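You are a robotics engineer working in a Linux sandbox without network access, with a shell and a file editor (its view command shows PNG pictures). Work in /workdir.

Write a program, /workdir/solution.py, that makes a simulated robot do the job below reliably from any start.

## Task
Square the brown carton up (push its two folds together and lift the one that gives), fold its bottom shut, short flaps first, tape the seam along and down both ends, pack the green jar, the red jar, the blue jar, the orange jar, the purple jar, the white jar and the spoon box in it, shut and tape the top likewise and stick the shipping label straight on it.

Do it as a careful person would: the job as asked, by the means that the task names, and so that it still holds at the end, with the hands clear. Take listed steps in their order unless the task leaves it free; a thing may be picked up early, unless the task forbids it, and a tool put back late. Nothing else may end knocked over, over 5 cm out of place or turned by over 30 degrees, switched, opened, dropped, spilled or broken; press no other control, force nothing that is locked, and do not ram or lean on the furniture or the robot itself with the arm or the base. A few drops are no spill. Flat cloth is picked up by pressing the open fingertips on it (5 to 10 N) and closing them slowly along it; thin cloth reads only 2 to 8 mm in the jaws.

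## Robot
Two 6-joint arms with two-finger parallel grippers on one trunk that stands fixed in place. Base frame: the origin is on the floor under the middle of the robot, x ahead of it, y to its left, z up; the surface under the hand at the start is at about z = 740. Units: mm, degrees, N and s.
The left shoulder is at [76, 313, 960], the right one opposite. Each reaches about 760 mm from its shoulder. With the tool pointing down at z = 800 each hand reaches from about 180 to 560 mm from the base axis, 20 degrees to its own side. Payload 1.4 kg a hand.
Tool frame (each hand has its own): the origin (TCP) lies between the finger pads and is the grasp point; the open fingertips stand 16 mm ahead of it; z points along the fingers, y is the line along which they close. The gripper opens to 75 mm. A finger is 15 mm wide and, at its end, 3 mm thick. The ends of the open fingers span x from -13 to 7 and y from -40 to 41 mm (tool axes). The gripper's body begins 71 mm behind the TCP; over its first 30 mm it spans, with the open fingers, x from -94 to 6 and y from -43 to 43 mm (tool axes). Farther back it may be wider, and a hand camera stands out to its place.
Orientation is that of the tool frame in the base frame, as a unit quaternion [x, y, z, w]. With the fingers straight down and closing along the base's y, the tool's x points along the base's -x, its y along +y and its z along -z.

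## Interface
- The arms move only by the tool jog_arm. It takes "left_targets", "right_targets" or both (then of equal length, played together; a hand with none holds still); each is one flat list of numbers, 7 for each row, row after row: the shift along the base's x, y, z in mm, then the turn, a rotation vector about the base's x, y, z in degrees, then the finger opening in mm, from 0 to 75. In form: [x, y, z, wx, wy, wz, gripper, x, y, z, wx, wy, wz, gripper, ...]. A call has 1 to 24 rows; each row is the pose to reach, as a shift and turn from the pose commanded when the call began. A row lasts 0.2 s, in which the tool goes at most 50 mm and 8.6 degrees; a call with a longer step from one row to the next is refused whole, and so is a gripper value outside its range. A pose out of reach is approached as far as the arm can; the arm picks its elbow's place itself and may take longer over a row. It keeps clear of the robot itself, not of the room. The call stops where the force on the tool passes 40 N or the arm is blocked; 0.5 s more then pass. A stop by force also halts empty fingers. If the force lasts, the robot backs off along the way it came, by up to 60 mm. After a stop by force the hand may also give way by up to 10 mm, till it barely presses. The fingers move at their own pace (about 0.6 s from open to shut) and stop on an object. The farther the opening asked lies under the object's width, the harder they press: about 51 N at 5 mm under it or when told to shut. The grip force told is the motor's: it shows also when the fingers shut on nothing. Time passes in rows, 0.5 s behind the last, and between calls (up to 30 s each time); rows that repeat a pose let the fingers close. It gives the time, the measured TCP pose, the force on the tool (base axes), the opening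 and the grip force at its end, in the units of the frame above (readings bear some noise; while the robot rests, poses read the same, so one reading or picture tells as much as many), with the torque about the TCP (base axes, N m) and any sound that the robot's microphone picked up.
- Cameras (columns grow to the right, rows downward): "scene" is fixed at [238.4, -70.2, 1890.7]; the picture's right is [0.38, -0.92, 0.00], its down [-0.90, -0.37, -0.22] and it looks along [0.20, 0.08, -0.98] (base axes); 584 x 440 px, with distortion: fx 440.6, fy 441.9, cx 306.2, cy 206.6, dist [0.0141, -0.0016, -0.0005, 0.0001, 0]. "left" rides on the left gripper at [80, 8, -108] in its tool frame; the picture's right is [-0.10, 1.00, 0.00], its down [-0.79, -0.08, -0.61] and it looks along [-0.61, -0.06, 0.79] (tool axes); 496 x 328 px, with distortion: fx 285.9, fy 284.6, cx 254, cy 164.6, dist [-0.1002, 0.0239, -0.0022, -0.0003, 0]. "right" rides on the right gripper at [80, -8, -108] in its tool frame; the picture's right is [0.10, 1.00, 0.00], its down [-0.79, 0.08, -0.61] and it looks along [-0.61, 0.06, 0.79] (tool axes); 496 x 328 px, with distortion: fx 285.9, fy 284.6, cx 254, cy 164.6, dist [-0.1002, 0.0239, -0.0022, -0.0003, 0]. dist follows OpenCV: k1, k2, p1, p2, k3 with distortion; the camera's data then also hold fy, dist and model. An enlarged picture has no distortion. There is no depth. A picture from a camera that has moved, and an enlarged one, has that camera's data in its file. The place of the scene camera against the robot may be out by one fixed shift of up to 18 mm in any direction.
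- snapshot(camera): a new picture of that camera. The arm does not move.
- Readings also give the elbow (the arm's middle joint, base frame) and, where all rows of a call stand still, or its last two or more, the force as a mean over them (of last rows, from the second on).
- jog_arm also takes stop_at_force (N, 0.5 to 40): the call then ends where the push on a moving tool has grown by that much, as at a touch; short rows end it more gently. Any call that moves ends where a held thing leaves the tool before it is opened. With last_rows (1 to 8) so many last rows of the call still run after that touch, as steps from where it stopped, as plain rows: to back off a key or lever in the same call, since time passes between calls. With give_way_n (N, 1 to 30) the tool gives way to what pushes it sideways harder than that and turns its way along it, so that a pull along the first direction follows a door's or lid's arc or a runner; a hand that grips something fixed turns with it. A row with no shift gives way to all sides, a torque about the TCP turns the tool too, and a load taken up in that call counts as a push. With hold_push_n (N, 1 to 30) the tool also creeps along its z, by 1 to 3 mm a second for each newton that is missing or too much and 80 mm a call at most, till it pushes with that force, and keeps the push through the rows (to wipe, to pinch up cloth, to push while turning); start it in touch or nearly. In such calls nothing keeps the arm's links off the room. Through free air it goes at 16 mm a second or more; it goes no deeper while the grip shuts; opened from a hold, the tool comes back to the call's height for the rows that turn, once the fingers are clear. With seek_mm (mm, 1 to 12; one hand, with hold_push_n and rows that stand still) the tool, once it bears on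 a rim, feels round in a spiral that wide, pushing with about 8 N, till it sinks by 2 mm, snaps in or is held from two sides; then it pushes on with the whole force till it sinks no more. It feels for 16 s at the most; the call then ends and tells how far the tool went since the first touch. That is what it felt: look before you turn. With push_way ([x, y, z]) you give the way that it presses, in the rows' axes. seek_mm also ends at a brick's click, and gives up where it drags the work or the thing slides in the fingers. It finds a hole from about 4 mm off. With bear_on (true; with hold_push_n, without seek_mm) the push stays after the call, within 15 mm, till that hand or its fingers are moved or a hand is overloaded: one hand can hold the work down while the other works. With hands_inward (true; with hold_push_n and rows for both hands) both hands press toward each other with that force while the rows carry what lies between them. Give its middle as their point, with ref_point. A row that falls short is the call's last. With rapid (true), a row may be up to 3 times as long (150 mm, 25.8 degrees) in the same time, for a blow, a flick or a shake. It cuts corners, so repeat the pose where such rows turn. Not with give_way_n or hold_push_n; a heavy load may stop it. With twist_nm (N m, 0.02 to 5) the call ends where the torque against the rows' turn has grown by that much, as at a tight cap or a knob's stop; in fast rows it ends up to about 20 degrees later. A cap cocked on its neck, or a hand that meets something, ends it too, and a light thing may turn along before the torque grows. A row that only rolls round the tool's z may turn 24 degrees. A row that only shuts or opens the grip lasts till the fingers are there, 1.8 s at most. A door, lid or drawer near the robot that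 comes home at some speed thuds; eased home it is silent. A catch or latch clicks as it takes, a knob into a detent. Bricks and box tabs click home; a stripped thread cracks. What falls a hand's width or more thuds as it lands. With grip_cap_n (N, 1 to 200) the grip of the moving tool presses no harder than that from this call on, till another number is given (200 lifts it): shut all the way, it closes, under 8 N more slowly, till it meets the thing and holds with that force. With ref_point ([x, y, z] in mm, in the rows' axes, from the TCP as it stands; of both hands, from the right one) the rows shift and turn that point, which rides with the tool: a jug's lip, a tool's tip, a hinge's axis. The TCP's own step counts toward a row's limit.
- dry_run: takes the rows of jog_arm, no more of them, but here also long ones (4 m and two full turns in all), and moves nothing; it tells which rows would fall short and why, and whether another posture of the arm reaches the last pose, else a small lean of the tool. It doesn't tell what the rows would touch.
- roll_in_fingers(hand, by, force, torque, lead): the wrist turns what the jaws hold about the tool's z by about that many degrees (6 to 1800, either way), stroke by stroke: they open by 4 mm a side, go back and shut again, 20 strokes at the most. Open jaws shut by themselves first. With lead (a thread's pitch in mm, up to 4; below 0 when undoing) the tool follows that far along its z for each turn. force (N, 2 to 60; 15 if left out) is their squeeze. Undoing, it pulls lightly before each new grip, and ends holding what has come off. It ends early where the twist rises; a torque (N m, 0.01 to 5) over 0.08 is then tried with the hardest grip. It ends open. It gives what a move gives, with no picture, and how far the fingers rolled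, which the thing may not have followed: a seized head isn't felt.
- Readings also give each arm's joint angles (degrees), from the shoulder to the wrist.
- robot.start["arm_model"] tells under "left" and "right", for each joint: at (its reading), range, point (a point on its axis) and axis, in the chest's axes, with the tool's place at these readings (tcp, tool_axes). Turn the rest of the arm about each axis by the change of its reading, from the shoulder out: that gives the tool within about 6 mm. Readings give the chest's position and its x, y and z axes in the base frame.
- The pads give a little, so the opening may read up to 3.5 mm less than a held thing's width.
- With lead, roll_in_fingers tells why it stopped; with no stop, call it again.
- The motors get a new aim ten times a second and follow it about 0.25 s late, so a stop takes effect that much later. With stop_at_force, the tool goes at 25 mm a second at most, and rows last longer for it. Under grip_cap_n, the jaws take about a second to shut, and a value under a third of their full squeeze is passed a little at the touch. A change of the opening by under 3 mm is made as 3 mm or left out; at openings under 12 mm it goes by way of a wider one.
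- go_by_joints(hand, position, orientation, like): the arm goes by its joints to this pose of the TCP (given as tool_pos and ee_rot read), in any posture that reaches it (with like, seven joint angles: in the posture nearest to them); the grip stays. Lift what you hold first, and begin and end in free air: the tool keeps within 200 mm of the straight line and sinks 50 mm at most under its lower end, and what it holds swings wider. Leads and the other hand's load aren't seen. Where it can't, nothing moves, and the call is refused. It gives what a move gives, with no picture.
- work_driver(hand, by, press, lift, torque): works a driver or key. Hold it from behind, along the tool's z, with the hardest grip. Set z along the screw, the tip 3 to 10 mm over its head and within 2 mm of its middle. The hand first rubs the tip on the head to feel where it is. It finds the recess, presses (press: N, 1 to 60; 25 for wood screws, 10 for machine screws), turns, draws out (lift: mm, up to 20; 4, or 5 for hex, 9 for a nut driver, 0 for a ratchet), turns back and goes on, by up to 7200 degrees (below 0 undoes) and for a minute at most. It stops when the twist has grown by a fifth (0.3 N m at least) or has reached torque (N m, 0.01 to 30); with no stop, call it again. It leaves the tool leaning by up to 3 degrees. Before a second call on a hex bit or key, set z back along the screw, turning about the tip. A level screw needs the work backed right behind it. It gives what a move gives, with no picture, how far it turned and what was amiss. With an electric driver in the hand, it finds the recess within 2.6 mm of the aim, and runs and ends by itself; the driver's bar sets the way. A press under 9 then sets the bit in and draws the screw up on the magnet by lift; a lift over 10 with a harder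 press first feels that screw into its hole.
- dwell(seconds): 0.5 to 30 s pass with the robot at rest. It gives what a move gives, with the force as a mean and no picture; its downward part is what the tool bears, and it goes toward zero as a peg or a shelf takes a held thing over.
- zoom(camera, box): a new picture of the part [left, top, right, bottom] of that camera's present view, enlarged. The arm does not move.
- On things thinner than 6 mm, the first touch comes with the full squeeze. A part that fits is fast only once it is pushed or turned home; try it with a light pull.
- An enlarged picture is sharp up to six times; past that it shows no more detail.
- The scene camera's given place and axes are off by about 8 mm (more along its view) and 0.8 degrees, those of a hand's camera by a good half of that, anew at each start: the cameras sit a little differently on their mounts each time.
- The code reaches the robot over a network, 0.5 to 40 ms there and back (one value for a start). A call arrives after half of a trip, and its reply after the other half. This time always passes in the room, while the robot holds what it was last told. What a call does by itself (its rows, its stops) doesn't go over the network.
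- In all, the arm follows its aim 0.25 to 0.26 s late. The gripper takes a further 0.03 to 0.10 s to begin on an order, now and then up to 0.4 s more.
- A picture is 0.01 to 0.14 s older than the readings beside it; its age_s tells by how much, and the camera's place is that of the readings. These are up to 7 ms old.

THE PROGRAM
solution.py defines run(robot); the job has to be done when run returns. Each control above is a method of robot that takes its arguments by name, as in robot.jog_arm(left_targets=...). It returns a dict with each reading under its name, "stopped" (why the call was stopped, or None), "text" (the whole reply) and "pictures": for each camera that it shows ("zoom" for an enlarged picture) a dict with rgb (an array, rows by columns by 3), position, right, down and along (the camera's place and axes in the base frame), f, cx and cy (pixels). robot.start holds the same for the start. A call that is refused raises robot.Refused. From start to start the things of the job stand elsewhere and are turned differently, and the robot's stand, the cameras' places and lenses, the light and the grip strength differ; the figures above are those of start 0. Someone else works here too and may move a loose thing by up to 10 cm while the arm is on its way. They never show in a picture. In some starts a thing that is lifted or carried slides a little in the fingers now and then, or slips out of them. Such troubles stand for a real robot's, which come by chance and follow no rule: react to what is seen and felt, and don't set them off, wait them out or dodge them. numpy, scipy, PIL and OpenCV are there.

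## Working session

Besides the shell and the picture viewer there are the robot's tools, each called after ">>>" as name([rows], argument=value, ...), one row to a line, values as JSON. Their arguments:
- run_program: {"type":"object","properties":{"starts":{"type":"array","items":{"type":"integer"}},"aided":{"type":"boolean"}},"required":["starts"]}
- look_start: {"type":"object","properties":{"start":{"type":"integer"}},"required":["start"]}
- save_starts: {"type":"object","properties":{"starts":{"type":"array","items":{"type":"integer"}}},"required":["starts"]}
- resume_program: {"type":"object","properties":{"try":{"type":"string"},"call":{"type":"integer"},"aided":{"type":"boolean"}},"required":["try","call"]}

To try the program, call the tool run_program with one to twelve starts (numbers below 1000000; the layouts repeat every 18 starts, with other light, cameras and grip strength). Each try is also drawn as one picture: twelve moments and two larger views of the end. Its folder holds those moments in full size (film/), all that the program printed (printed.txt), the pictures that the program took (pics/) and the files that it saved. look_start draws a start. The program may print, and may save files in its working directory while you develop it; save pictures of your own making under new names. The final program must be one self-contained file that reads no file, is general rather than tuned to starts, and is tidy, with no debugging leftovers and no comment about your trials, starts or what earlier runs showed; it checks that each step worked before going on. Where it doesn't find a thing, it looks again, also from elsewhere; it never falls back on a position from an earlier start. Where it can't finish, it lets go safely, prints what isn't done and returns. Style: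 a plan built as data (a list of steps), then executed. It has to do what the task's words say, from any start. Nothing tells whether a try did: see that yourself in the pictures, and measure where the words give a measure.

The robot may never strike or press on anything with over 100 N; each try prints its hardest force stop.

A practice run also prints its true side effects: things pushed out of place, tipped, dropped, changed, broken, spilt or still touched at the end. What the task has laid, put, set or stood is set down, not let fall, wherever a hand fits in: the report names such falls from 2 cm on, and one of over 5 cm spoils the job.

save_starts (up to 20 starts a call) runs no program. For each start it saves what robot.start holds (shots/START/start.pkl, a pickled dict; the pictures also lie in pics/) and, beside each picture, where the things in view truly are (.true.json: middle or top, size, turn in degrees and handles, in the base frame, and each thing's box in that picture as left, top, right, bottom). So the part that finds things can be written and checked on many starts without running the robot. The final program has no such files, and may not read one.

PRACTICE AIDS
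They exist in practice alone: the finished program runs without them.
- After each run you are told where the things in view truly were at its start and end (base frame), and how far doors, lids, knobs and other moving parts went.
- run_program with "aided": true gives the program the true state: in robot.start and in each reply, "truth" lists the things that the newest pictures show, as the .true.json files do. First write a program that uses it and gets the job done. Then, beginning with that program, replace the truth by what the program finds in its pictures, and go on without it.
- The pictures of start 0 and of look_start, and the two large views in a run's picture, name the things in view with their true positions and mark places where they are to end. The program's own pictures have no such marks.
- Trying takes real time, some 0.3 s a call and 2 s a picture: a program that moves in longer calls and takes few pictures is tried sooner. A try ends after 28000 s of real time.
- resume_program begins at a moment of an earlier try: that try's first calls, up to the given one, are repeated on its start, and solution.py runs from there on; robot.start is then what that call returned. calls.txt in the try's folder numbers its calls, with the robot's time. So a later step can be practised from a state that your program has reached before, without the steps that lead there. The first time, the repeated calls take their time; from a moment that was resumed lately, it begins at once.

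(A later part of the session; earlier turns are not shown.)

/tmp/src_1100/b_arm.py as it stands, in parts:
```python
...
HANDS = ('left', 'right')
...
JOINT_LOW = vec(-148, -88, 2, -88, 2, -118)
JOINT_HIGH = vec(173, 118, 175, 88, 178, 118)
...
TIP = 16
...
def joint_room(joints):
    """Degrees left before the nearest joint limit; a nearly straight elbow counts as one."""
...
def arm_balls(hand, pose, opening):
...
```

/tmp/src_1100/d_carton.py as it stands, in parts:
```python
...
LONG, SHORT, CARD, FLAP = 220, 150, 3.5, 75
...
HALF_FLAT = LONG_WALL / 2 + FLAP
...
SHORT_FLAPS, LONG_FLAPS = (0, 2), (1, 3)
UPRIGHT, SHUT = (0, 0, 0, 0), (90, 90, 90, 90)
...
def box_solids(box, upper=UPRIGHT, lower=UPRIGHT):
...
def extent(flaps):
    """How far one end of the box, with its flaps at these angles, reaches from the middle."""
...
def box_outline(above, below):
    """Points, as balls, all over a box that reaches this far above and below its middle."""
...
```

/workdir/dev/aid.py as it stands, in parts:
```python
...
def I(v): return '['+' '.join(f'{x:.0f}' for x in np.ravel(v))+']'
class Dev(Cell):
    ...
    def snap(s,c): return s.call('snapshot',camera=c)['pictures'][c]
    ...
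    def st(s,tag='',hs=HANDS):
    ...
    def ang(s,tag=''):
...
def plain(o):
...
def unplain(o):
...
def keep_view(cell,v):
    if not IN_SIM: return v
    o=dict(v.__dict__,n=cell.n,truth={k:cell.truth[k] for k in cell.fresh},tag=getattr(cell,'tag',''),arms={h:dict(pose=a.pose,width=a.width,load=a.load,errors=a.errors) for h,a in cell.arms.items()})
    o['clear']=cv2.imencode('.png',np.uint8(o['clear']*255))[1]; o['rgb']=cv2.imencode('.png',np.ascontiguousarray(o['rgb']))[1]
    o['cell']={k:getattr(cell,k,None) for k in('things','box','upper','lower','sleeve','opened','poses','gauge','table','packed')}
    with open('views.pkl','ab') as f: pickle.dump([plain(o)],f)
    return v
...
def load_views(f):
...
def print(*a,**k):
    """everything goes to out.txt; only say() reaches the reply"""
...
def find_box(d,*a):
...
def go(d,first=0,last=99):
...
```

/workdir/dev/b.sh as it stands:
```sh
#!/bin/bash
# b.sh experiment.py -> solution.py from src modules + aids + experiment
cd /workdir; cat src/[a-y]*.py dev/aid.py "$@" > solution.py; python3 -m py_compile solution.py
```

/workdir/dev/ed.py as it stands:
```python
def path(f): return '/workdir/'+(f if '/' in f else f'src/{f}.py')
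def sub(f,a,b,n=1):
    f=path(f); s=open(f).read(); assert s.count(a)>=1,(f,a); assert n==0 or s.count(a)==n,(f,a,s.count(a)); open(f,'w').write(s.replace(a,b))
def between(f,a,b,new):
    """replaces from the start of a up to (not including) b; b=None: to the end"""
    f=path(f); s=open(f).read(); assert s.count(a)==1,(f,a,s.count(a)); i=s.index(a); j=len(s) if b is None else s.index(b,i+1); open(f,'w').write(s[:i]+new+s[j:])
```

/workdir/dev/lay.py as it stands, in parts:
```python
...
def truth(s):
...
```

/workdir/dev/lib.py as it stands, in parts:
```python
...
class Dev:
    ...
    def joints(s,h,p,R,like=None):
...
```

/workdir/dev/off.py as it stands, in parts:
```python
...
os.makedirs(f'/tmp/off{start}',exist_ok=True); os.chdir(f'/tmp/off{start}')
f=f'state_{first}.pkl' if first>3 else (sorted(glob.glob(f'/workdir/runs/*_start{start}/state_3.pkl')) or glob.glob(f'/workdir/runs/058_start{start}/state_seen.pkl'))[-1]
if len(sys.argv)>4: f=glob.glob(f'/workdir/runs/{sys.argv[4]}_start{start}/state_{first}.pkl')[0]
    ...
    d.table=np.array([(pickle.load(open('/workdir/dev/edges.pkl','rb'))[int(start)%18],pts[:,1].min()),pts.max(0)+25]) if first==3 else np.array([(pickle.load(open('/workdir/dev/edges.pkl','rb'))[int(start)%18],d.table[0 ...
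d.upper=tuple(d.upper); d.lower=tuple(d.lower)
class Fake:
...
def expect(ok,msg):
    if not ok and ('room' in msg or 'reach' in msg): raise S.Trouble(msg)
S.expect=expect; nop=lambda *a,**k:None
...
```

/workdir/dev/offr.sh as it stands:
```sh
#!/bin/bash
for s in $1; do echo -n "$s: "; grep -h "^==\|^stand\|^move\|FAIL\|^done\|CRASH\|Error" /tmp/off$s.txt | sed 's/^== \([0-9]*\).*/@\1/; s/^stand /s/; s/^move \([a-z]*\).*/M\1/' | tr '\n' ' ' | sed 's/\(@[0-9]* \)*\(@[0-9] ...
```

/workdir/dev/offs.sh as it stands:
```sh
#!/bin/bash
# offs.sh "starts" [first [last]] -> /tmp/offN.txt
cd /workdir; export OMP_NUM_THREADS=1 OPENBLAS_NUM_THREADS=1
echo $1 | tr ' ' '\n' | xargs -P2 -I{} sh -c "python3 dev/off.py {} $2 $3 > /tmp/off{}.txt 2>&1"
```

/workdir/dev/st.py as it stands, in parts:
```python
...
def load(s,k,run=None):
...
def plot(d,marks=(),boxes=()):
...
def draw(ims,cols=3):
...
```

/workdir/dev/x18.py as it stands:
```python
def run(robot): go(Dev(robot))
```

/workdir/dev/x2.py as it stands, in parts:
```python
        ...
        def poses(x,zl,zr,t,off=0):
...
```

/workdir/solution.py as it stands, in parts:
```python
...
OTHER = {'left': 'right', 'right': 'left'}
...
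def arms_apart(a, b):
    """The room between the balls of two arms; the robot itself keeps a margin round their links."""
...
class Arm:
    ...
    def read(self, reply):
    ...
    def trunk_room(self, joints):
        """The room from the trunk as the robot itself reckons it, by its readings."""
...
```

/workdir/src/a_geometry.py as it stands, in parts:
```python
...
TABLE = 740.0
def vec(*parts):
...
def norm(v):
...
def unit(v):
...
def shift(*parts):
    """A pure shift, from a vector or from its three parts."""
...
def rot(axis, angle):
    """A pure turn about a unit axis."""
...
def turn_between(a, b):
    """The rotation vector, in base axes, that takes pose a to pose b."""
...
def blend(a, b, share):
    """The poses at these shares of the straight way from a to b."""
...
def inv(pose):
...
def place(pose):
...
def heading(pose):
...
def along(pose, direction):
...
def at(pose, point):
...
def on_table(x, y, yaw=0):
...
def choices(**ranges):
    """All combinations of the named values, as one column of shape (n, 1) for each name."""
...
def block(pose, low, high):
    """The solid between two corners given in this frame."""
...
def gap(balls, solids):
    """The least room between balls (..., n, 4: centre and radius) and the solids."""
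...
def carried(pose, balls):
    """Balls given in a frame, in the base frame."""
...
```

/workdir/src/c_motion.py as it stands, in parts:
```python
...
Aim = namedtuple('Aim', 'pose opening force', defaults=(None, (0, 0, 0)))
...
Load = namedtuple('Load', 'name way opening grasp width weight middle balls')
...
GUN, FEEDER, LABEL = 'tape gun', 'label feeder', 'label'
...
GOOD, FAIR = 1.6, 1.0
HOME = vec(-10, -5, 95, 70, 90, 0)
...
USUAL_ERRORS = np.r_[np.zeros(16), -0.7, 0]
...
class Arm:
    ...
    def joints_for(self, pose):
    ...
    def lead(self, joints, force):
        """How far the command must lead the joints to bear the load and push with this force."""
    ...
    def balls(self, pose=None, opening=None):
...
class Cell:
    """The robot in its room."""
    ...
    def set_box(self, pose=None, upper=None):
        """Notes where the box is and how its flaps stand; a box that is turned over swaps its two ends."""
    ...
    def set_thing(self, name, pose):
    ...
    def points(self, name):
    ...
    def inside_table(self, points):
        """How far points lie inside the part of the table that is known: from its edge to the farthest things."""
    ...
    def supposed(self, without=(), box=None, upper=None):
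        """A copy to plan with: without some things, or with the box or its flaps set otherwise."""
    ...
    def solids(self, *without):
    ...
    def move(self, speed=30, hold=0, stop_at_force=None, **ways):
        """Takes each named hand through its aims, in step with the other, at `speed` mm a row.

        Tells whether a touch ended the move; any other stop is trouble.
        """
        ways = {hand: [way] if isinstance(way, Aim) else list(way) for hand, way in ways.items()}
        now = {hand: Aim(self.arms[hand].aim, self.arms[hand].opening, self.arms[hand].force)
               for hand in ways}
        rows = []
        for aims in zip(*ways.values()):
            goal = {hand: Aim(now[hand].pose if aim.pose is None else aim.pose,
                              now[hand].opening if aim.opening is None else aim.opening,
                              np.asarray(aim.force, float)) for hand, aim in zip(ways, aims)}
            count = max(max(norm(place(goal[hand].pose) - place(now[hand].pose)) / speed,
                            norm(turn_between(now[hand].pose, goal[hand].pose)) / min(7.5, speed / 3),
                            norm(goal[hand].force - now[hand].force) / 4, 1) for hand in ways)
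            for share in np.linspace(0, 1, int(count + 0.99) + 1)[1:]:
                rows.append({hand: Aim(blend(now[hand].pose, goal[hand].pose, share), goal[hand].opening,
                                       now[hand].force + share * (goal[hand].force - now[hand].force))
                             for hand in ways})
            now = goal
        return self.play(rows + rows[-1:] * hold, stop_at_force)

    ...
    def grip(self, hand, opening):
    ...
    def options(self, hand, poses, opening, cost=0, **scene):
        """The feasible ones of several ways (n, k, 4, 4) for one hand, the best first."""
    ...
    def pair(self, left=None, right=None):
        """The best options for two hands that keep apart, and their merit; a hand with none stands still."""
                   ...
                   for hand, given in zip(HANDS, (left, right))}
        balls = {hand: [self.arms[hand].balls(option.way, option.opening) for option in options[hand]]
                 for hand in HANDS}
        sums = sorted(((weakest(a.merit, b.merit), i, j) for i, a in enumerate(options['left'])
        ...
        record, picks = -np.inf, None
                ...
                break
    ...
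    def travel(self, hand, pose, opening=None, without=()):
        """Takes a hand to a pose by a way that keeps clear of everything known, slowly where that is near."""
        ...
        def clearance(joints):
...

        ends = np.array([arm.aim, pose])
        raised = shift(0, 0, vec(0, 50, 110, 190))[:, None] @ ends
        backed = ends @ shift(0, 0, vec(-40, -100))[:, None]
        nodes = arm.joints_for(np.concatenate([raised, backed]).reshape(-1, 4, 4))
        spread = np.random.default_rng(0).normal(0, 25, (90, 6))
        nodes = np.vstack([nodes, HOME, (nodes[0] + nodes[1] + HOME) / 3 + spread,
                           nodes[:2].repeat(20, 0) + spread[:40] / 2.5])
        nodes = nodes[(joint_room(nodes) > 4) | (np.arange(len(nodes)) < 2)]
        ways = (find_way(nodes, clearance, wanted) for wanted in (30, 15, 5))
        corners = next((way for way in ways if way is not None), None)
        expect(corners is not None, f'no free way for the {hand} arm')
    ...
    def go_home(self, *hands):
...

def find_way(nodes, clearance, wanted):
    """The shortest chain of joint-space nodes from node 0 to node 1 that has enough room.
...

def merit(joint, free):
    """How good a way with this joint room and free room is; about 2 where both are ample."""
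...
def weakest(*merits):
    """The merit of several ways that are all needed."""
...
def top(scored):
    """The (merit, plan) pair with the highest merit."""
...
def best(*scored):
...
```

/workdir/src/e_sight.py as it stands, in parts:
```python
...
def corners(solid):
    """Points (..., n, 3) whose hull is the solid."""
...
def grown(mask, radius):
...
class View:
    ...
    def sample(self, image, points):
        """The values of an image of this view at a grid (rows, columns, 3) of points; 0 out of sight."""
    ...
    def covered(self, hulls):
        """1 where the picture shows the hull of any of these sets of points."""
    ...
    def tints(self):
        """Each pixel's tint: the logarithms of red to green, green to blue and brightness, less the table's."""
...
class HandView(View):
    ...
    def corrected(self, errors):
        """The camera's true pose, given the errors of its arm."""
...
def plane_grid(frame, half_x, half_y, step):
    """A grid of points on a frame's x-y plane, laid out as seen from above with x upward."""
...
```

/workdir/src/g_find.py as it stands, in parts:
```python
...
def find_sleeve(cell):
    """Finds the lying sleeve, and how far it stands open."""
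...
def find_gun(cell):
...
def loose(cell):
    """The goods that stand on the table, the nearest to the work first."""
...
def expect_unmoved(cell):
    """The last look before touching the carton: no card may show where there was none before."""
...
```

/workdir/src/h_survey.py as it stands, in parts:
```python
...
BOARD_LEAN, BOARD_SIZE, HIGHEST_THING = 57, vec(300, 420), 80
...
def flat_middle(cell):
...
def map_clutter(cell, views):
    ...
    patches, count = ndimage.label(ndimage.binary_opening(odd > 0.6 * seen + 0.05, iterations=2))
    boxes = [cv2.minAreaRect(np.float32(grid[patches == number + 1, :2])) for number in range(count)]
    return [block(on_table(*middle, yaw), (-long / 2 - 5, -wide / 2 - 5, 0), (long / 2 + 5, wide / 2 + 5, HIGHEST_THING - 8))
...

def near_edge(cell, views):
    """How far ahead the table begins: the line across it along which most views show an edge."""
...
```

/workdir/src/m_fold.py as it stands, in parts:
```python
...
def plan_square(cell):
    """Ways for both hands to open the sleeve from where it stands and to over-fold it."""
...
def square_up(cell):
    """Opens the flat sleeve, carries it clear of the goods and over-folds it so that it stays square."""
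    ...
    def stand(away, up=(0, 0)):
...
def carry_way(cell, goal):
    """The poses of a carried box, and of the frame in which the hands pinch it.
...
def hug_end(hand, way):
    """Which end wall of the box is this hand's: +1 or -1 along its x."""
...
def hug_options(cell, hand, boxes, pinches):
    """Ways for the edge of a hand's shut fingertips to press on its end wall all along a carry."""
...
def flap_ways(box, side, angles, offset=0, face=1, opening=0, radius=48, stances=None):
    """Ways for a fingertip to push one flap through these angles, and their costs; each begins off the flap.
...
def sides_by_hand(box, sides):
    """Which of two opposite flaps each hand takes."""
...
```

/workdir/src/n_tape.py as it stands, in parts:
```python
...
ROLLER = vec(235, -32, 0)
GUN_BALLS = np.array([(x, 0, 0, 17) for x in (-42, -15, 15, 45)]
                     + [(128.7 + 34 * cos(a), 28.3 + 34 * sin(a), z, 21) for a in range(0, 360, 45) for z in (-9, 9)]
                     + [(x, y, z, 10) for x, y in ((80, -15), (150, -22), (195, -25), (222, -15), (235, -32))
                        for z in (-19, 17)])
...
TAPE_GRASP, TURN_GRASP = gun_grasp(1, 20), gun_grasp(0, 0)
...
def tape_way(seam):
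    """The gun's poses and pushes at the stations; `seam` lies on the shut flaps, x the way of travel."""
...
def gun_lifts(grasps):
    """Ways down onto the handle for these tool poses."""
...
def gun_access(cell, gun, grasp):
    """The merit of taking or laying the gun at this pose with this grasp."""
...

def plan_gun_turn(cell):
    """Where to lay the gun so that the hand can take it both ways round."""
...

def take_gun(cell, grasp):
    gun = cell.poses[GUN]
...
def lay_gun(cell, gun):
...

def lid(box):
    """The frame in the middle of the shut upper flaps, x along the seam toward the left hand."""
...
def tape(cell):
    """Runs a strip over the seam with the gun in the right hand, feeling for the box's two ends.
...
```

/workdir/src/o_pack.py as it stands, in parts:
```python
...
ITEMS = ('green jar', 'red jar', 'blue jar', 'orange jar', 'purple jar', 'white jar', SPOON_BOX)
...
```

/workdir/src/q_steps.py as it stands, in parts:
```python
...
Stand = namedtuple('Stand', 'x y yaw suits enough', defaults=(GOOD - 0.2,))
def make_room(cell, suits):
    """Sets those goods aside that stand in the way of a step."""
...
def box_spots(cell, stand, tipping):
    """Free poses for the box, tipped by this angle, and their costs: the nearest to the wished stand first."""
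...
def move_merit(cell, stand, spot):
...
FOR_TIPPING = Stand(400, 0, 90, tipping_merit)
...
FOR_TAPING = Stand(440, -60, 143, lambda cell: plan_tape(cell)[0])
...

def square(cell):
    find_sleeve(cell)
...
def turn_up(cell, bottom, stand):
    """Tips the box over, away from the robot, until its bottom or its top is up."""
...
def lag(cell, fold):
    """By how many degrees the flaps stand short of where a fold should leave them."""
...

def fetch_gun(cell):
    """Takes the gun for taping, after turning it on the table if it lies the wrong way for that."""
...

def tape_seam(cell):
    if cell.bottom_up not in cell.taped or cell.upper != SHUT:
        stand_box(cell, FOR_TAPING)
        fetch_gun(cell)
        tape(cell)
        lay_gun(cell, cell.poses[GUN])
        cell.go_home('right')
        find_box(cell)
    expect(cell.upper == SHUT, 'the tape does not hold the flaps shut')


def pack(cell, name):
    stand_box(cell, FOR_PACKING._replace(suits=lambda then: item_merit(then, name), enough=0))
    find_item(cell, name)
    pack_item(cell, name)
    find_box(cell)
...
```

```bash
cd /workdir; pkill -f offs.sh; pkill xargs; pkill -f off.py; tail -12 /tmp/off1.txt | cut -c1-160; tail -5 /tmp/off12.txt | cut -c1-220;  tail -4 /tmp/off11.txt | cut -c1-220
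cat > /tmp/e.py <<'E'
import sys; sys.path.insert(0,'/workdir/dev')
from ed import *
between('m_fold','def hug_end(hand, way):','def flap_ways(','''def hug_options(cell, hand, side, boxes, pinches):
    """Ways for the edge of a hand's shut fingertips to press on this wall all along a carry."""
    c = choices(spin=range(0, 360, 10), tilt=(-56, -46, -32, 32, 46, 56))
    grasp = (shift((SHORT if side in LONG_FLAPS else LONG) / 2 + CARD, 0, 0) @ rot(Y, -90) @ rot(Z, c.spin)
             @ rot(X, c.tilt) @ shift(-1, -3 * np.sign(c.tilt), -TIP))
    walls, off = pinches @ rot(Z, 90 * side), shift(18, 0, 0)
    return cell.options(hand, np.array([walls[0] @ off, *walls, walls[-1] @ off]) @ grasp, 0, without=['carton'],
                        touched=box_solids(np.array([boxes[0], *boxes, boxes[-1]]), cell.upper, cell.lower))


def plan_carry(cell, goal):
    """The merit of a carry, and the box's way with each hand's wall and grip.

    The hands take the end walls or, if the box stays upright, the long ones; a sliding box also off the middle.
    """
    boxes, pinches = carry_way(cell, goal)
    swept = carried(boxes, box_outline(extent(cell.upper), extent(cell.lower)))
    room, plans = gap(swept, cell.solids('table', 'carton')), []
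    if (room[2:] < min(8, room[0] - 2)).any():
        return -np.inf, None
    upright = min(cell.box[2, 2], goal[2, 2]) > 0.5
    for offset, pair in itertools.product((0, -45, 45)[:3 if cell.packed else 1], (SHORT_FLAPS, LONG_FLAPS)[:1 + upright]):
        sides, spots = sides_by_hand(boxes[3], pair), pinches @ shift(along(rot(Z, 90 * pair[0]), offset * Y))
        right = hug_options(cell, 'right', sides['right'], boxes, spots)
        score, grips = cell.pair(right and hug_options(cell, 'left', sides['left'], boxes, spots), right)
        plans.append((score - max(0, 1 - room[2:].min() / 25) - abs(offset) / 200, (boxes, sides, grips)))
        if score > GOOD:
            break
    return top(plans)


def carry(cell, goal):
    """Takes the box between the fingertips of both hands to another pose on the table."""
    way, sides, grips = best(plan_carry(cell, goal))
    print('carry', I(place(goal)), I(heading(goal)), sides, [grips[h].merit.round(2) for h in HANDS])  #dbg
    for hand in HANDS:
        cell.travel(hand, grips[hand].way[0], 0)
    expect_unmoved(cell)
    squeeze, cell.or_else = 9 if cell.packed else 7, [cell.supposed(box=goal)]
    aims = {hand: [Aim(pose, 0, -squeeze * along(box @ rot(Z, 90 * sides[hand]), X))
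                   for pose, box in zip(grips[hand].way[1:], way)] for hand in HANDS}
    cell.move(speed=12, **{hand: [Aim(aims[hand][0].pose), aims[hand][0]] for hand in HANDS})
    for part in (slice(1, 3), slice(3, 6), slice(6, None)):
        cell.move(speed=18, hold=1, **{hand: aims[hand][part] for hand in HANDS})
        cell.st('carried'); cell.snap('scene'); cell.ang()  #dbg
    cell.move(speed=15, **{hand: [Aim(pose) for pose in grips[hand].way[-2:]] for hand in HANDS})
    untipped = cell.supposed(box=shift(place(goal - cell.box) * (X + Y)) @ cell.box)
    cell.set_box(goal)
    cell.or_else = [untipped]
    cell.go_home(*HANDS)


''')
between('q_steps','def plan_stand(cell, stand, tipping):','def tipping_merit','''def best_spot(cell, stand, tipping, suits):
    """The best pose found for the box, among some that differ well from each other."""
    (spots, costs), plans = box_spots(cell, stand, tipping), []
    while len(spots) and len(plans) < 24 and top(plans)[0] < GOOD - len(plans) / 20:
        plans.append((suits(spots[0]) - costs[0] / 2, spots[0]))
        other = norm(place(spots) - place(spots[0])) + 3 * norm(turn_between(spots, spots[0])) > 45
        spots, costs = spots[other], costs[other]
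    return top(plans)


def plan_stand(cell, stand, tipping=0):
    return best_spot(cell, stand, tipping, partial(move_merit, cell, stand))


def by_way_of(cell, stand):
    """A stand half way to a good one, for a box that cannot be carried there in one go."""
    goal = best(best_spot(cell, stand, 0, lambda spot: stand.suits(cell.supposed(box=spot))))
    middle = blend(cell.box, goal, 0.5)
    return Stand(*place(middle)[:2], heading(middle), lambda then: plan_carry(then, goal)[0])


def move_box(cell, stand, tipping=0, to_beat=-np.inf):
    """Carries the box to a stand, after moving goods aside if need be, unless no move has more merit than `to_beat`."""
    score, spot = top([(to_beat, None), plan_stand(cell, stand, tipping)])
    if score < FAIR and loose(cell):
        better, spot = top([(score + 0.3, spot), plan_stand(cell.supposed(loose(cell)), stand, tipping)])
        if better > score + 0.3:
            make_room(cell, lambda then: move_merit(then, stand, spot))
    print('stand', round(to_beat, 2), round(score, 2))  #dbg
    if spot is None:
        return False
    carry(cell, spot)
    meant = cell.box
    find_box(cell)
    expect(cell.box[2, :3] @ meant[2, :3] > 0.5, 'the carton did not tip over')
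    return True


def stand_box(cell, stand):
    """Has the box stand where a step can be done."""
    for enough in (stand.enough, stand.enough, 0.3, 0.3, 0):
        here = stand.suits(cell)
        if here > min(enough, stand.enough):
            return
        if not move_box(cell, stand, to_beat=weakest(here, 2.2) + 0.1):
            if np.isfinite(here):
                return
            expect(move_box(cell, by_way_of(cell.supposed(loose(cell)), stand)), 'there is no room for the carton')


''')
between('q_steps','def turn_up(cell, bottom, stand):','def lag(','''def turn_up(cell, bottom, stand):
    """Tips the box over, away from the robot, until its bottom or its top is up."""
    while cell.box[2, 2] < 0.5 or cell.bottom_up != bottom:
        goal = stand if cell.box[2, 2] < 0.5 else FOR_TIPPING
        if not move_box(cell, goal, 90):
            stand_box(cell, FOR_TIPPING)
            expect(move_box(cell, goal, 90) or move_box(cell, FOR_TIPPING._replace(suits=lambda _: 2), 90),
                   'there is no room to tip the carton')


''')
E
python3 /tmp/e.py; dev/b.sh dev/x18.py
```

```text
  File "/workdir/solution.py", line 627, in travel
    for a, b in zip(corners, corners[1:]):
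                             ~~~~~~~^^^^
TypeError: 'NoneType' object is not subscriptable

CRASH 17 ^^^^^^^^^^^^^^
  File "/workdir/solution.py", line 627, in travel
    for a, b in zip(corners, corners[1:]):
                             ~~~~~~~^^^^
TypeError: 'NoneType' object is not subscriptable

memory 141 cpu 66
== 19 stick the label on [call 520 t=1084 real 65 cpu 65 mem 141]
stick the label on: there is no room for the hands
   at expect:29 < best:703 < stick_label:2478 < label_box:2706 < attempt:2765 [526]
FAILED 19 stick the label on ['there is no room for the hands']
memory 141 cpu 71
square the carton up: there is no room for the hands
   at expect:29 < make_room:2510 < square:2621 < attempt:2765 [195]
FAILED 3 square the carton up ['there is no room for the hands']
memory 102 cpu 0
```

```bash
cd /workdir; cat > /tmp/e.py <<'E'
import sys; sys.path.insert(0,'/workdir/dev')
from ed import *
sub('dev/off.py',"""'room' in msg or""","""'room' in msg or 'free way' in msg or""")
sub('c_motion','''        balls = {hand: [self.arms[hand].balls(option.way, option.opening) for option in options[hand]]
                 for hand in HANDS}''','''        balls = {hand: [arm_balls(hand, option.way, option.opening) for option in options[hand]] for hand in HANDS}''')
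E
python3 /tmp/e.py; dev/b.sh dev/x18.py; grep -A12 "== 17" /tmp/off1.txt | grep -v "^  File\|\^" | cut -c1-150 | head -12; grep File /tmp/off1.txt | sed 's/.*line//' | tr '\n' ' '
cat > /tmp/t3.py <<'E'
import sys; sys.path.insert(0,'/workdir/dev')
from st import *
d=load(11,3); c=d.supposed(loose(d))
_room=Cell.room
def room(s,hand,poses,opening,**k):
    j,f=_room(s,hand,poses,opening,**k); n=np.argsort(-np.minimum(j,f+3))[:3]; print(hand,len(j),'best joint',j.max().round(1),'best free',f.max().round(1),j[n],f[n]); 
    q=s.arms[hand].joints_for(poses[j.argmax()]); print(I(joint_room(q))); print(I(q[0]),I(q[-1])); return j,f
Cell.room=room
print(plan_square(c)[0]); draw([plot(d)],1)
E
python3 /tmp/t3.py
```

```text
== 17 fold the top shut [call 471 t=896 real 65 cpu 59 mem 139]
stand 1.22 1.56
tuck right 1 [np.float64(1.93), np.float64(0.83), np.float64(1.57)]
Traceback (most recent call last):
[50 50 50 50 50 50 50 50 51 49 50 50]
[-9 35 125 9 64 38] [5 46 122 -19 52 62]
right 78 best joint 28.7 best free -0.7 [28.7 28.3 19.4] [-0.7 -4.4 -5. ]
[37 37 36 36 35 34 33 33 31 29 30 31]
[18 44 96 26 72 -2] [25 32 84 48 74 4]
-inf
```

```bash
cd /workdir; cat > /tmp/t3.py <<'E'
import sys; sys.path.insert(0,'/workdir/dev')
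from st import *
d=load(11,3); c=d.supposed(loose(d))
_room=Cell.room
def room(s,hand,poses,opening,**k):
    j,f=_room(s,hand,poses,opening,**k)
    if hand=='right':
      for n in np.argsort(-f)[:3]:
        b=arm_balls(hand,poses[n],opening); print(n,f[n].round(1),{k:I(gap(b,v)) for k,v in s.things.items() if gap(b,v).min()<15 and k!='carton'})
    return j,f
Cell.room=room
print(plan_square(c)[0]); Cell.room=_room
d1=load(1,17); print(I(place(d1.box)))
draw([plot(d),plot(d1)],2)
E
python3 /tmp/t3.py; cat > /tmp/t4.py <<'E'
import sys; sys.path.insert(0,'/workdir/dev')
import solution as S
_t=S.Cell.travel
def travel(s,hand,pose,opening=None,without=()):
    try: _t(s,hand,pose,opening,without)
    except S.Trouble:
        a=s.arms[hand]
        for p in (a.aim,pose):
            b=a.balls(p); print(hand,{k:S.gap(b,v).round(1) for k,v in s.things.items()},S.arms_apart(b,s.arms[S.OTHER[hand]].balls()),a.trunk_room(a.joints_for(p)),S.I(a.joints_for(p)))
        raise
S.Cell.travel=travel
sys.argv=['','1','17','18']; exec(open('/workdir/dev/off.py').read())
E
PYTHONPATH=/workdir python3 /tmp/t4.py | cut -c1-420
```

```text
2 -0.7 {'table': '[7 7 22 43 76 94 107 116 128 138 145 140]', 'tape gun': '[-1 -1 10 25 53 71 86 101 86 82 98 112]'}
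5 -4.4 {'table': '[7 7 22 43 76 93 105 114 125 134 141 137]', 'tape gun': '[-4 -4 6 22 52 70 84 98 84 79 95 109]'}
1 -5.0 {'table': '[8 8 23 44 78 95 108 117 129 139 146 142]', 'tape gun': '[-5 -5 5 21 52 70 86 100 86 82 98 112]'}
-inf
[380 20 789]Traceback (most recent call last):
  File "/tmp/t4.py", line 2, in <module>
    import solution as S
  File "/workdir/solution.py", line 13, in <module>
    import cv2
ModuleNotFoundError: No module named 'cv2'
```

View /workdir/pics/m.png

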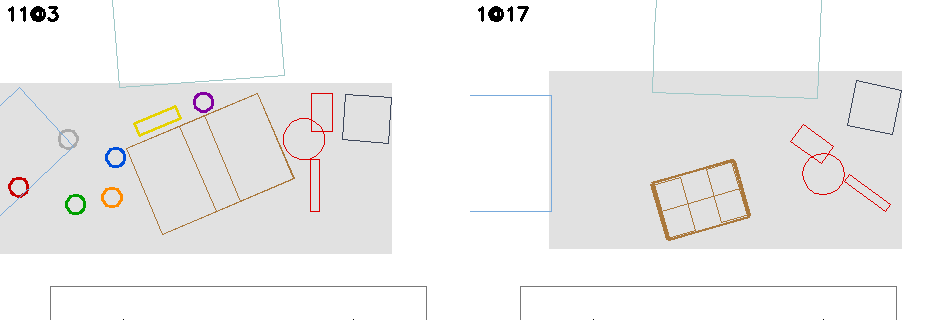

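```bash
cd /workdir; sed -i 's#^import sys; sys.path.insert(0,./workdir/dev.)$#import sys; sys.path.insert(0,"/workdir")#' /tmp/t4.py; python3 /tmp/t4.py | cut -c1-420; cat > /tmp/t5.py <<'E'
import sys; sys.path.insert(0,'/workdir/dev')
from st import *
ims=[]; out={}
for s in range(18):
    f=[g for g in sorted(glob.glob(f"/workdir/runs/0[56]*_start{s}/views.pkl")) if "/057" not in g and glob.glob(g.replace("views.pkl","state_3.pkl"))+glob.glob(g.replace("views.pkl","state_seen.pkl"))][0]
    V=load_views(f)[:48]
    st=glob.glob(f.replace('views.pkl','state_3.pkl'))+glob.glob(f.replace('views.pkl','state_seen.pkl'))
    d=object.__new__(Dev); d.__dict__.update(unplain(pickle.load(open(st[0],'rb'))))
    V=[v for v in V if isinstance(v,HandView)][30:]; V=[v for v in V if v.hand=='left'][:8]
    for v in V: v.pose=v.corrected(d.arms[v.hand].errors)
    old=d.things.pop('clutter'); cell=d
    grid = plane_grid(shift(flat_middle(cell) + vec(120, 440, 55)), 260, 300, 5)
    odd = seen = 0; a=0
    for view in V:
        free = view.clear * (1 - grown(view.covered(map(corners, cell.solids('table', 'unknown'))), 4))
        weight = view.sample(free, grid) * unit(place(view.pose) - grid)[..., 2] ** 4
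        odd, seen = odd + weight * (norm(view.sample(view.tints(), grid)[..., :2]) > 0.15), seen + weight; a=a+weight[...,None]*view.sample(view.rgb,grid)
    m=ndimage.binary_opening(odd > 0.6 * seen + 0.05, iterations=2); out[s]=(grid,m,{n:d.things[n] for n in ITEMS})
    im=cv2.resize(np.uint8(np.clip(1.3*a/(seen[...,None]+1e-6),0,255))[...,::-1],None,fx=2,fy=2)
    cv2.drawContours(im,[2*c for c in cv2.findContours(np.uint8(m),cv2.RETR_EXTERNAL,cv2.CHAIN_APPROX_NONE)[0]],-1,(0,255,0),1)
    P=lambda p: np.int32((grid[0,0]-p)[...,1::-1]/2.5)
    for b in old: cv2.polylines(im,[cv2.convexHull(P(corners(b)))],True,(0,0,255),1)
    for n in ITEMS: cv2.polylines(im,[cv2.convexHull(P(corners(d.things[n][0])))],True,(255,0,255),1)
    cv2.putText(im,str(s),(205,20),0,0.7,(0,0,255),2); ims.append(im)
draw(ims,6); pickle.dump(plain(out),open('/tmp/clut.pkl','wb'))
E
python3 /tmp/t5.py
```

```text
== 17 fold the top shut [call 471 t=896 real 0 cpu 1 mem 94]
stand 1.56 1.56
tuck right 1 [np.float64(1.93), np.float64(0.83), np.float64(1.57)]
left {'table': np.float64(142.9), 'robot': np.float64(143.5), 'board': np.float64(313.3), 'carton': np.float64(30.4), 'label feeder': np.float64(500.3), 'clutter': np.float64(208.6), 'tape gun': np.float64(345.0)} 50.57390787604789 110.17460632324219 [15 8 136 12 53 74]
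left {'table': np.float64(156.1), 'robot': np.float64(79.9), 'board': np.float64(399.3), 'carton': np.float64(16.9), 'label feeder': np.float64(443.9), 'clutter': np.float64(352.3), 'tape gun': np.float64(280.1)} 18.39876545550942 45.60923767089844 [73 18 113 31 133 -12]
fold the top shut: no free way for the left arm
   at expect:29 < travel:624 < travel:5 < tuck_flaps:1990 < fold_top:2713 < attempt:2784 [476]
FAILED 17 fold the top shut ['no free way for the left arm']
memory 149 cpu 10
```

View /workdir/pics/m.png

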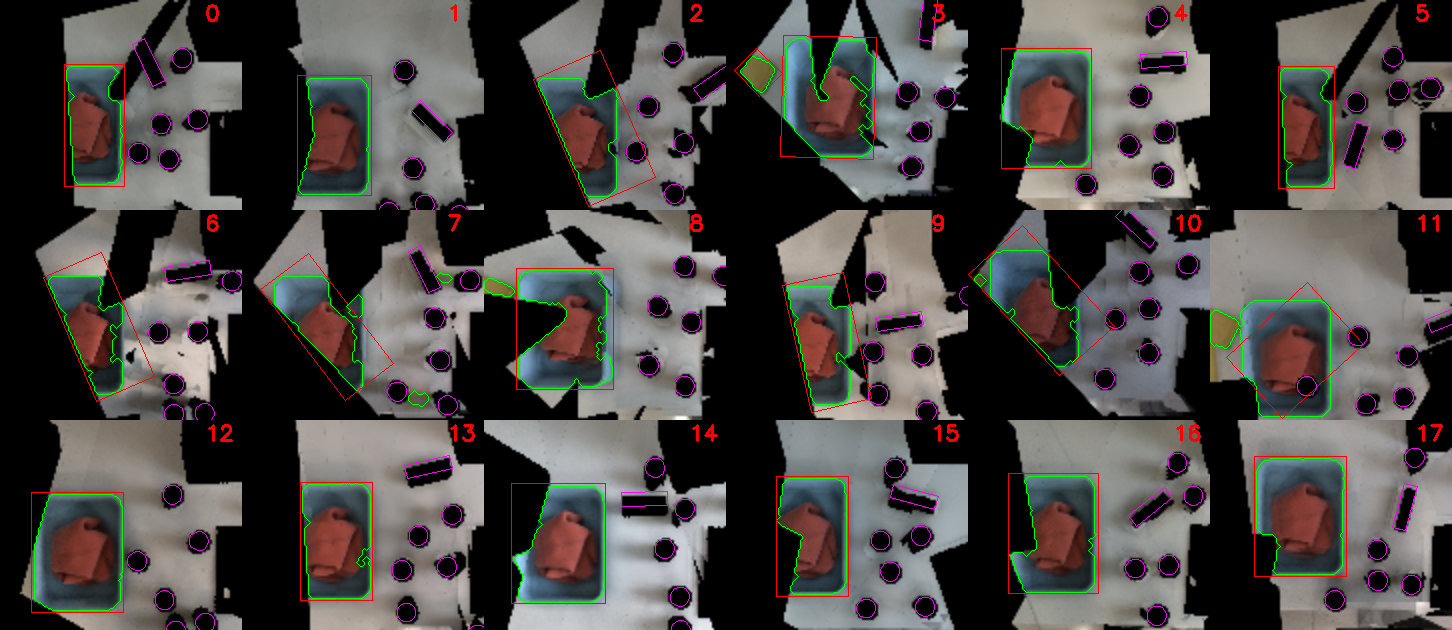

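```bash
cd /workdir; cat > /tmp/e.py <<'E'
import sys; sys.path.insert(0,'/workdir/dev')
from ed import *
between('h_survey','''    boxes = [cv2.minAreaRect''','''def near_edge''','''    spans = [(points.min(0), points.max(0)) for number in range(count) if len(points := grid[patches == number + 1]) > 120]
    return [block(np.eye(4), (*low[:2] - 5, TABLE), (*high[:2] + 5, TABLE + HIGHEST_THING - 8)) for low, high in spans]


''')
between('c_motion','''        ends = np.array([arm.aim, pose])''','''        rows = []
        for a, b in zip(corners''','''        ends = np.array([arm.aim, pose])
        raised = shift(0, 0, vec(0, 50, 110, 190))[:, None] @ ends
        backed = ends @ shift(0, 0, vec(-40, -100))[:, None]
        plain = np.vstack([arm.joints_for(np.concatenate([raised, backed]).reshape(-1, 4, 4)), HOME])
        for wanted, count in ((30, 25), (15, 25), (5, 25), (5, 150)):
            corners = find_way(scatter(plain, count), clearance, wanted)
            if corners is not None:
                break
        expect(corners is not None, f'no free way for the {hand} arm')
''')
between('c_motion','def find_way(','def merit(','''def scatter(nodes, count):
    """These joint-space nodes, with more of them round the first two and between those and the home posture."""
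    middles = np.array([nodes[0], nodes[1], *[(nodes[0] + nodes[1] + HOME) / 3] * 3, (nodes[0] + nodes[1]) / 2])
    spread = np.random.default_rng(0).normal(0, vec(10, 10, 25, 25, 25, 15)[:, None], (count, 6, 6))
    return np.vstack([nodes, *(middles + spread)])


def find_way(nodes, clearance, wanted):
    """The shortest chain of joint-space nodes from node 0 to node 1 that has enough room.

    Near the two ends, which may lie close to things, the room only has to grow steadily.
    """
    weights, ends = vec(1, 1, 1, 0.5, 0.5, 0.3), nodes[:2]
    at_ends, checked = clearance(ends) - 3, set()

    def roomy(joints):
        from_ends = norm((joints[:, None] - ends) * weights)
        return clearance(joints) >= np.minimum(wanted, (at_ends + from_ends * wanted / 12).min(-1))

    nodes = np.vstack([ends, nodes[2:][(joint_room(nodes[2:]) > 4) & roomy(nodes[2:])]])
    lengths = norm((nodes[:, None] - nodes) * weights)
    costs = 10 + lengths + lengths ** 2 * len(nodes) / 50000
    for _ in range(100 + len(nodes)):
        total, before = sparse.csgraph.dijkstra(costs, indices=1, return_predecessors=True)
        if not np.isfinite(total[0]):
            return None
        chain = [0]
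        while chain[-1] != 1:
            chain.append(before[chain[-1]])
        edges = set(zip(chain, chain[1:])) - checked
        blocked = [(a, b) for a, b in edges if not roomy(np.linspace(nodes[a], nodes[b], 5 + int(lengths[a, b] / 1.5))).all()]
        if not blocked:
            return nodes[chain]
        checked |= edges
        for a, b in blocked:
            costs[a, b] = costs[b, a] = np.inf
    return None


''')
between('n_tape','def plan_gun_turn(cell):','def take_gun(','''def parking_spots(cell):
    """Where the gun can be laid so that the hand can take it both ways round, the best first."""
    c = choices(turn=range(30, 100, 10), x=range(-90, 91, 30), y=range(-120, 61, 20))
    spots = cell.gun_home @ shift(c.x, c.y, 0) @ rot(Z, c.turn)
    room = gap(carried(spots[:, 0], GUN_BALLS), cell.solids('table', GUN))
    overhang = np.maximum(0, 50 - cell.inside_table(at(spots[:, 0], (128.7, 28.3, 0))))
    cost = 1 - np.clip(room / 30, 0, 1) + overhang / 20 + (np.hypot(c.x, c.y + 120) / 500 + c.turn / 400).ravel()
    ways = np.concatenate([gun_lifts(spots @ grasp) for grasp in (TURN_GRASP, TAPE_GRASP)], 1)
    return [spots[option.number, 0]
            for option in cell.options('right', ways, 50, np.where(room > 8, cost, np.inf), without=[GUN])]


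''')
sub('n_tape','''def lid(box):''','''def park_gun(cell, suits=lambda pose: 0):
    """Turns the gun on the table; of the best spots it takes the one that `suits` most."""
    spots = parking_spots(cell)[:30]
    spot = best(*((suits(spot) - number / 100, spot) for number, spot in enumerate(spots)))
    print('park', len(spots), I(place(spot)), I(heading(spot)))  #dbg
    take_gun(cell, TURN_GRASP)
    lay_gun(cell, spot)
    find_gun(cell)


def lid(box):''')
between('q_steps','def fetch_gun(cell):','def pack(cell, name):','''def tape_seam(cell):
    if cell.bottom_up not in cell.taped or cell.upper != SHUT:
        stand_box(cell, FOR_TAPING)
        find_gun(cell)
        if gun_access(cell, cell.poses[GUN], TAPE_GRASP) < 0.3:
            park_gun(cell)
        take_gun(cell, TAPE_GRASP)
        tape(cell)
        lay_gun(cell, cell.poses[GUN])
        cell.go_home('right')
        find_box(cell)
    expect(cell.upper == SHUT, 'the tape does not hold the flaps shut')


''')
between('q_steps','def square(cell):','def turn_up(','''def squaring_merit(cell, gun=None):
    """The merit of squaring the carton; with the gun lying at this pose and the goods left out, if one is given."""
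    if gun is not None:
        cell = cell.supposed(loose(cell))
        cell.set_thing(GUN, gun)
    return plan_square(cell)[0]


def square(cell):
    find_sleeve(cell)
    if cell.opened < 80:
        if squaring_merit(cell, cell.poses[GUN]) < min(FAIR, squaring_merit(cell.supposed([GUN, *ITEMS])) - 0.3):
            find_gun(cell)
            park_gun(cell, partial(squaring_merit, cell))
        make_room(cell, squaring_merit)
        square_up(cell)
        find_sleeve(cell)
    expect(cell.opened > 80, 'the carton is not square')
    cell.set_box(cell.sleeve @ shift(0, 0, SHORT / 2 + CARD) @ rot(Z, 90) @ rot(X, 90))


''')
sub('dev/off.py','''d.upper=tuple(d.upper)''','''if first==3 and int(start)<18 and not os.path.basename(os.path.dirname(f))>'063':
    grid,m,_=S.unplain(pickle.load(open('/tmp/clut.pkl','rb')))[int(start)]; pa,n=S.ndimage.label(m)
    d.things['clutter']=[S.block(np.eye(4),(*p.min(0)[:2]-5,740),(*p.max(0)[:2]+5,812)) for k in range(n) if len(p:=grid[pa==k+1])>120]
    if start=='11': d.set_thing('red jar',S.on_table(*d.truth['red jar']['centre'][:2]))
d.upper=tuple(d.upper)''')
E
python3 /tmp/e.py; dev/b.sh dev/x18.py;  python3 /tmp/t4.py | cut -c1-200; time dev/offs.sh "11 2 3 5 8 9 10 13 14"; dev/offr.sh "11 2 3 5 8 9 10 13 14"; grep park /tmp/off*.txt
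```

```text
== 17 fold the top shut [call 471 t=896 real 0 cpu 1 mem 94]
stand 1.56 1.56
tuck right 1 [np.float64(1.93), np.float64(0.83), np.float64(1.57)]
flaps [np.float64(2.0), np.float64(2.0)]
done []
memory 137 cpu 9
11: @4 s1.66 @6 s-inf s2.17 s1.7 FAILED 6 tape the bottom ['the right arm cannot reach'] 
 137 cpu 37
2: @4 s1.74 @6 s1.7 @7 s-inf s2.08 s2.06 s1.51 @11 Mblue @14 Mwhite @15 Mspoon @17 s1.43 s1.66 1.66 @18 s1.86 @20 done [] 
 137 cpu 69
3: @3 Mblue @4 s-inf Mpurple s-0.3 s1.46 1.46 s1.3 @6 s1.48 @7 s-inf s1.88 s2.03 s1.38 @15 Mspoon @17 s1.32 s1.59 1.59 @18 s-inf s1.77 s1.52 @20 done [] 
 140 cpu 131
5: @4 s1.6 @6 s1.91 @7 s0.94 s-inf @9 Mgreen @12 Morange @13 Mpurple @14 Mwhite @17 s1.47 s1.6 1.6 @18 s1.42 @20 done [] 
 141 cpu 101
8: @4 s1.33 @6 s1.58 @7 s-inf s2.16 s2.14 s1.52 @12 Morange @15 Mspoon @17 s1.54 s1.66 1.66 @18 s1.37 @20 done [] 
 139 cpu 78
9: @4 s1.54 @6 s-inf s2.09 s1.59 @7 s0.06 Mblue s0.43 @12 Morange @13 Mpurple @17 s1.38 s1.65 1.65 @18 s-inf s1.97 s1.69 @20 done [] 
 141 cpu 172
10: @4 s-inf s1.05 s1.44 1.55 s1.66 @6 s-inf s2.13 s1.25 FAILED 6 tape the bottom ['the right arm cannot reach'] 
 139 cpu 87
13: @3 Mblue @4 Mgreen s0.39 @6 s-inf s2.1 s1.14 FAILED 6 tape the bottom ['the right arm cannot reach'] 
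 140 cpu 64
14: @4 s1.21 @6 s-inf FAILED 6 tape the bottom ['there is no room for the hands'] 
 140 cpu 27
/tmp/off10.txt:park 30 [321 -306 769] [79]
/tmp/off11.txt:park 11 [319 -319 769] [90]
/tmp/off13.txt:park 28 [277 -299 769] [88]
/tmp/off2.txt:park 30 [341 -355 769] [70]
/tmp/off3.txt:park 30 [289 -317 769] [76]
/tmp/off5.txt:park 30 [426 -517 769] [62]
/tmp/off8.txt:park 30 [316 -419 769] [54]
/tmp/off9.txt:park 30 [324 -309 769] [69]
real	6m40.736s
user	12m39.127s
sys	0m6.652s
```

```bash
cd /workdir; cat > /tmp/t3.py <<'E'
import sys; sys.path.insert(0,'/workdir/dev')
from st import *
d=load(14,6); a=d.arms['right']; a.errors=USUAL_ERRORS
a.load=Load(GUN,None,50,TAPE_GRASP,22,4.6,vec(120,12,0),GUN_BALLS); a.contact=at(inv(TAPE_GRASP),ROLLER)
for z in (HALF_FLAT,49):
  print('z',z)
  for yaw in (119,127,135,143,151,159,167,175):
    o=f'{yaw}: '
    for y in (-100,-20,60):
      for x in (400,440,480,520):
        B=on_table(x,y,yaw)@shift(0,0,z); g,p=tape_way(lid(B)); q=a.joints_for(g@TAPE_GRASP); q2=q+a.lead(q,p)
        r=np.minimum(q-JOINT_LOW,JOINT_HIGH-q); r[:,2]=np.minimum(r[:,2],(q[:,2]-22)/2); r2=np.minimum(q2-JOINT_LOW,JOINT_HIGH-q2)
        k,j=np.unravel_index(r.argmin(),r.shape); t=a.trunk_room(q).min()
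        o+=f'{r.min():3.0f}/{r2.min():3.0f}j{j+1}{"abc"[k//8]}{"T" if t<5 else " "}'
      o+='|'
    print(o)
draw([plot(d)],1)
E
python3 /tmp/t3.py
```

```text
z 120.5
119:  23/ 15j5c  27/ 20j5c  31/ 24j5c  28/ 28j3a | 17/ 14j3b  17/ 18j3b  15/ 22j3b  13/ 25j3b |-133/-133j3cT-133/-133j3cT-136/-136j3cT-142/-142j3bT|
127:  26/ 19j5c  32/ 24j5c  29/ 30j3a  22/ 35j3a | 26/ 18j5c  28/ 23j3b  27/ 27j3b  22/ 31j3a |  6/ 18j3b   6/ 22j3b   3/ 25j3b -104/-104j3b |
135:  31/ 23j5c  30/ 29j3a  24/ 35j3a  15/ 35j3a | 30/ 23j5c  30/ 28j3a  23/ 33j3a  15/ 38j3a | 22/ 23j3bT 22/ 27j3b  20/ 32j3a   9/ 36j3a |
143:  31/ 28j3aT 25/ 28j3a  16/ 28j3a  -0/ 19j3a | 31/ 28j3aT 25/ 34j3a  17/ 37j3a   0/ 20j3a | 28/ 29j3aT 22/ 33j3a  12/ 38j3a -110/-110j3aT|
151:  25/ 23j3aT 17/ 23j3a   4/ 23j3a -126/-126j3aT| 26/ 32j3aT 18/ 31j3a   5/ 30j3a -123/-123j3aT| 23/ 35j3aT 14/ 39j3a -106/-106j3a -132/-132j3aT|
159:  18/ 18j3a   5/ 18j3a -125/-125j3aT-155/-155j3aT| 19/ 26j3aT  8/ 25j3a -121/-120j3aT-151/-151j3aT| 16/ 34j3aT-103/-102j3a -128/-128j3aT-158/-158j3aT|
167:   5/ 14j3a -125/-125j3aT-155/-155j3aT-188/-187j3aT|  9/ 20j3a -119/-119j3aT-149/-149j3aT-181/-181j3aT|  2/ 24j3aT-126/-126j3aT-156/-156j3aT-188/-188j3aT|
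175: -132/-138j4aT-161/-165j4aT-192/-194j4aT-227/-226j4aT|-118/-118j3aT-148/-148j3aT-180/-180j3aT-215/-215j3aT|-125/-125j3aT-155/-155j3aT-187/-187j3aT-221/-221j3aT|
z 49
119:  22/ 15j5c  27/ 19j5c  31/ 24j5c  36/ 28j5c | 22/ 14j5cT 24/ 18j3c  23/ 22j3c  21/ 25j3c |-115/-115j3cT-115/-115j3c -118/-118j3cT-124/-124j3cT|
127:  26/ 19j5c  31/ 24j5c  37/ 29j5c  31/ 35j3a | 26/ 18j5c  30/ 23j5c  33/ 27j3c  31/ 31j3a | 16/ 18j3cT 16/ 22j3cT 15/ 25j3c  13/ 29j3c |
135:  30/ 23j5c  36/ 29j5c  33/ 35j3a  25/ 35j3a | 30/ 23j5c  35/ 28j5c  32/ 33j3a  25/ 38j3a | 28/ 23j3cT 28/ 27j3cT 28/ 31j3c  22/ 36j3a |
143:  29/ 28j3cT 32/ 28j3c  26/ 28j3a  16/ 28j3a | 35/ 28j5cT 34/ 34j3a  27/ 37j3a  17/ 36j3a | 36/ 29j5cT 31/ 33j3aT 24/ 38j3a  14/ 43j3a |
151:  21/ 20j3cT 20/ 20j3c  17/ 21j3a -103/-103j3a | 35/ 32j3aT 28/ 31j3a  18/ 30j3a   1/ 22j3a | 32/ 35j3aT 25/ 39j3a  15/ 38j3a -108/-108j3a |
159:  10/ 10j3c   9/  9j3c  -1/ 10j3a -131/-131j3aT| 26/ 26j3cT 19/ 25j3a   4/ 24j3a -128/-128j3aT| 26/ 34j3aT 16/ 32j3a -106/-106j3a -136/-136j3aT|
167:   1/  1j3cT -0/  0j3cT-130/-130j3aT-163/-163j3aT| 15/ 15j3c   6/ 15j3a -125/-125j3aT-158/-157j3aT| 17/ 27j3aT-103/-103j3a -133/-133j3aT-165/-165j3aT|
175:  -4/ -4j3cT-130/-130j3aT-163/-163j3aT-198/-198j3aT|  5/  5j3cT-123/-123j3aT-156/-156j3aT-191/-191j3aT| -2/ 16j3a -131/-131j3aT-163/-163j3aT-198/-198j3aT|
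```

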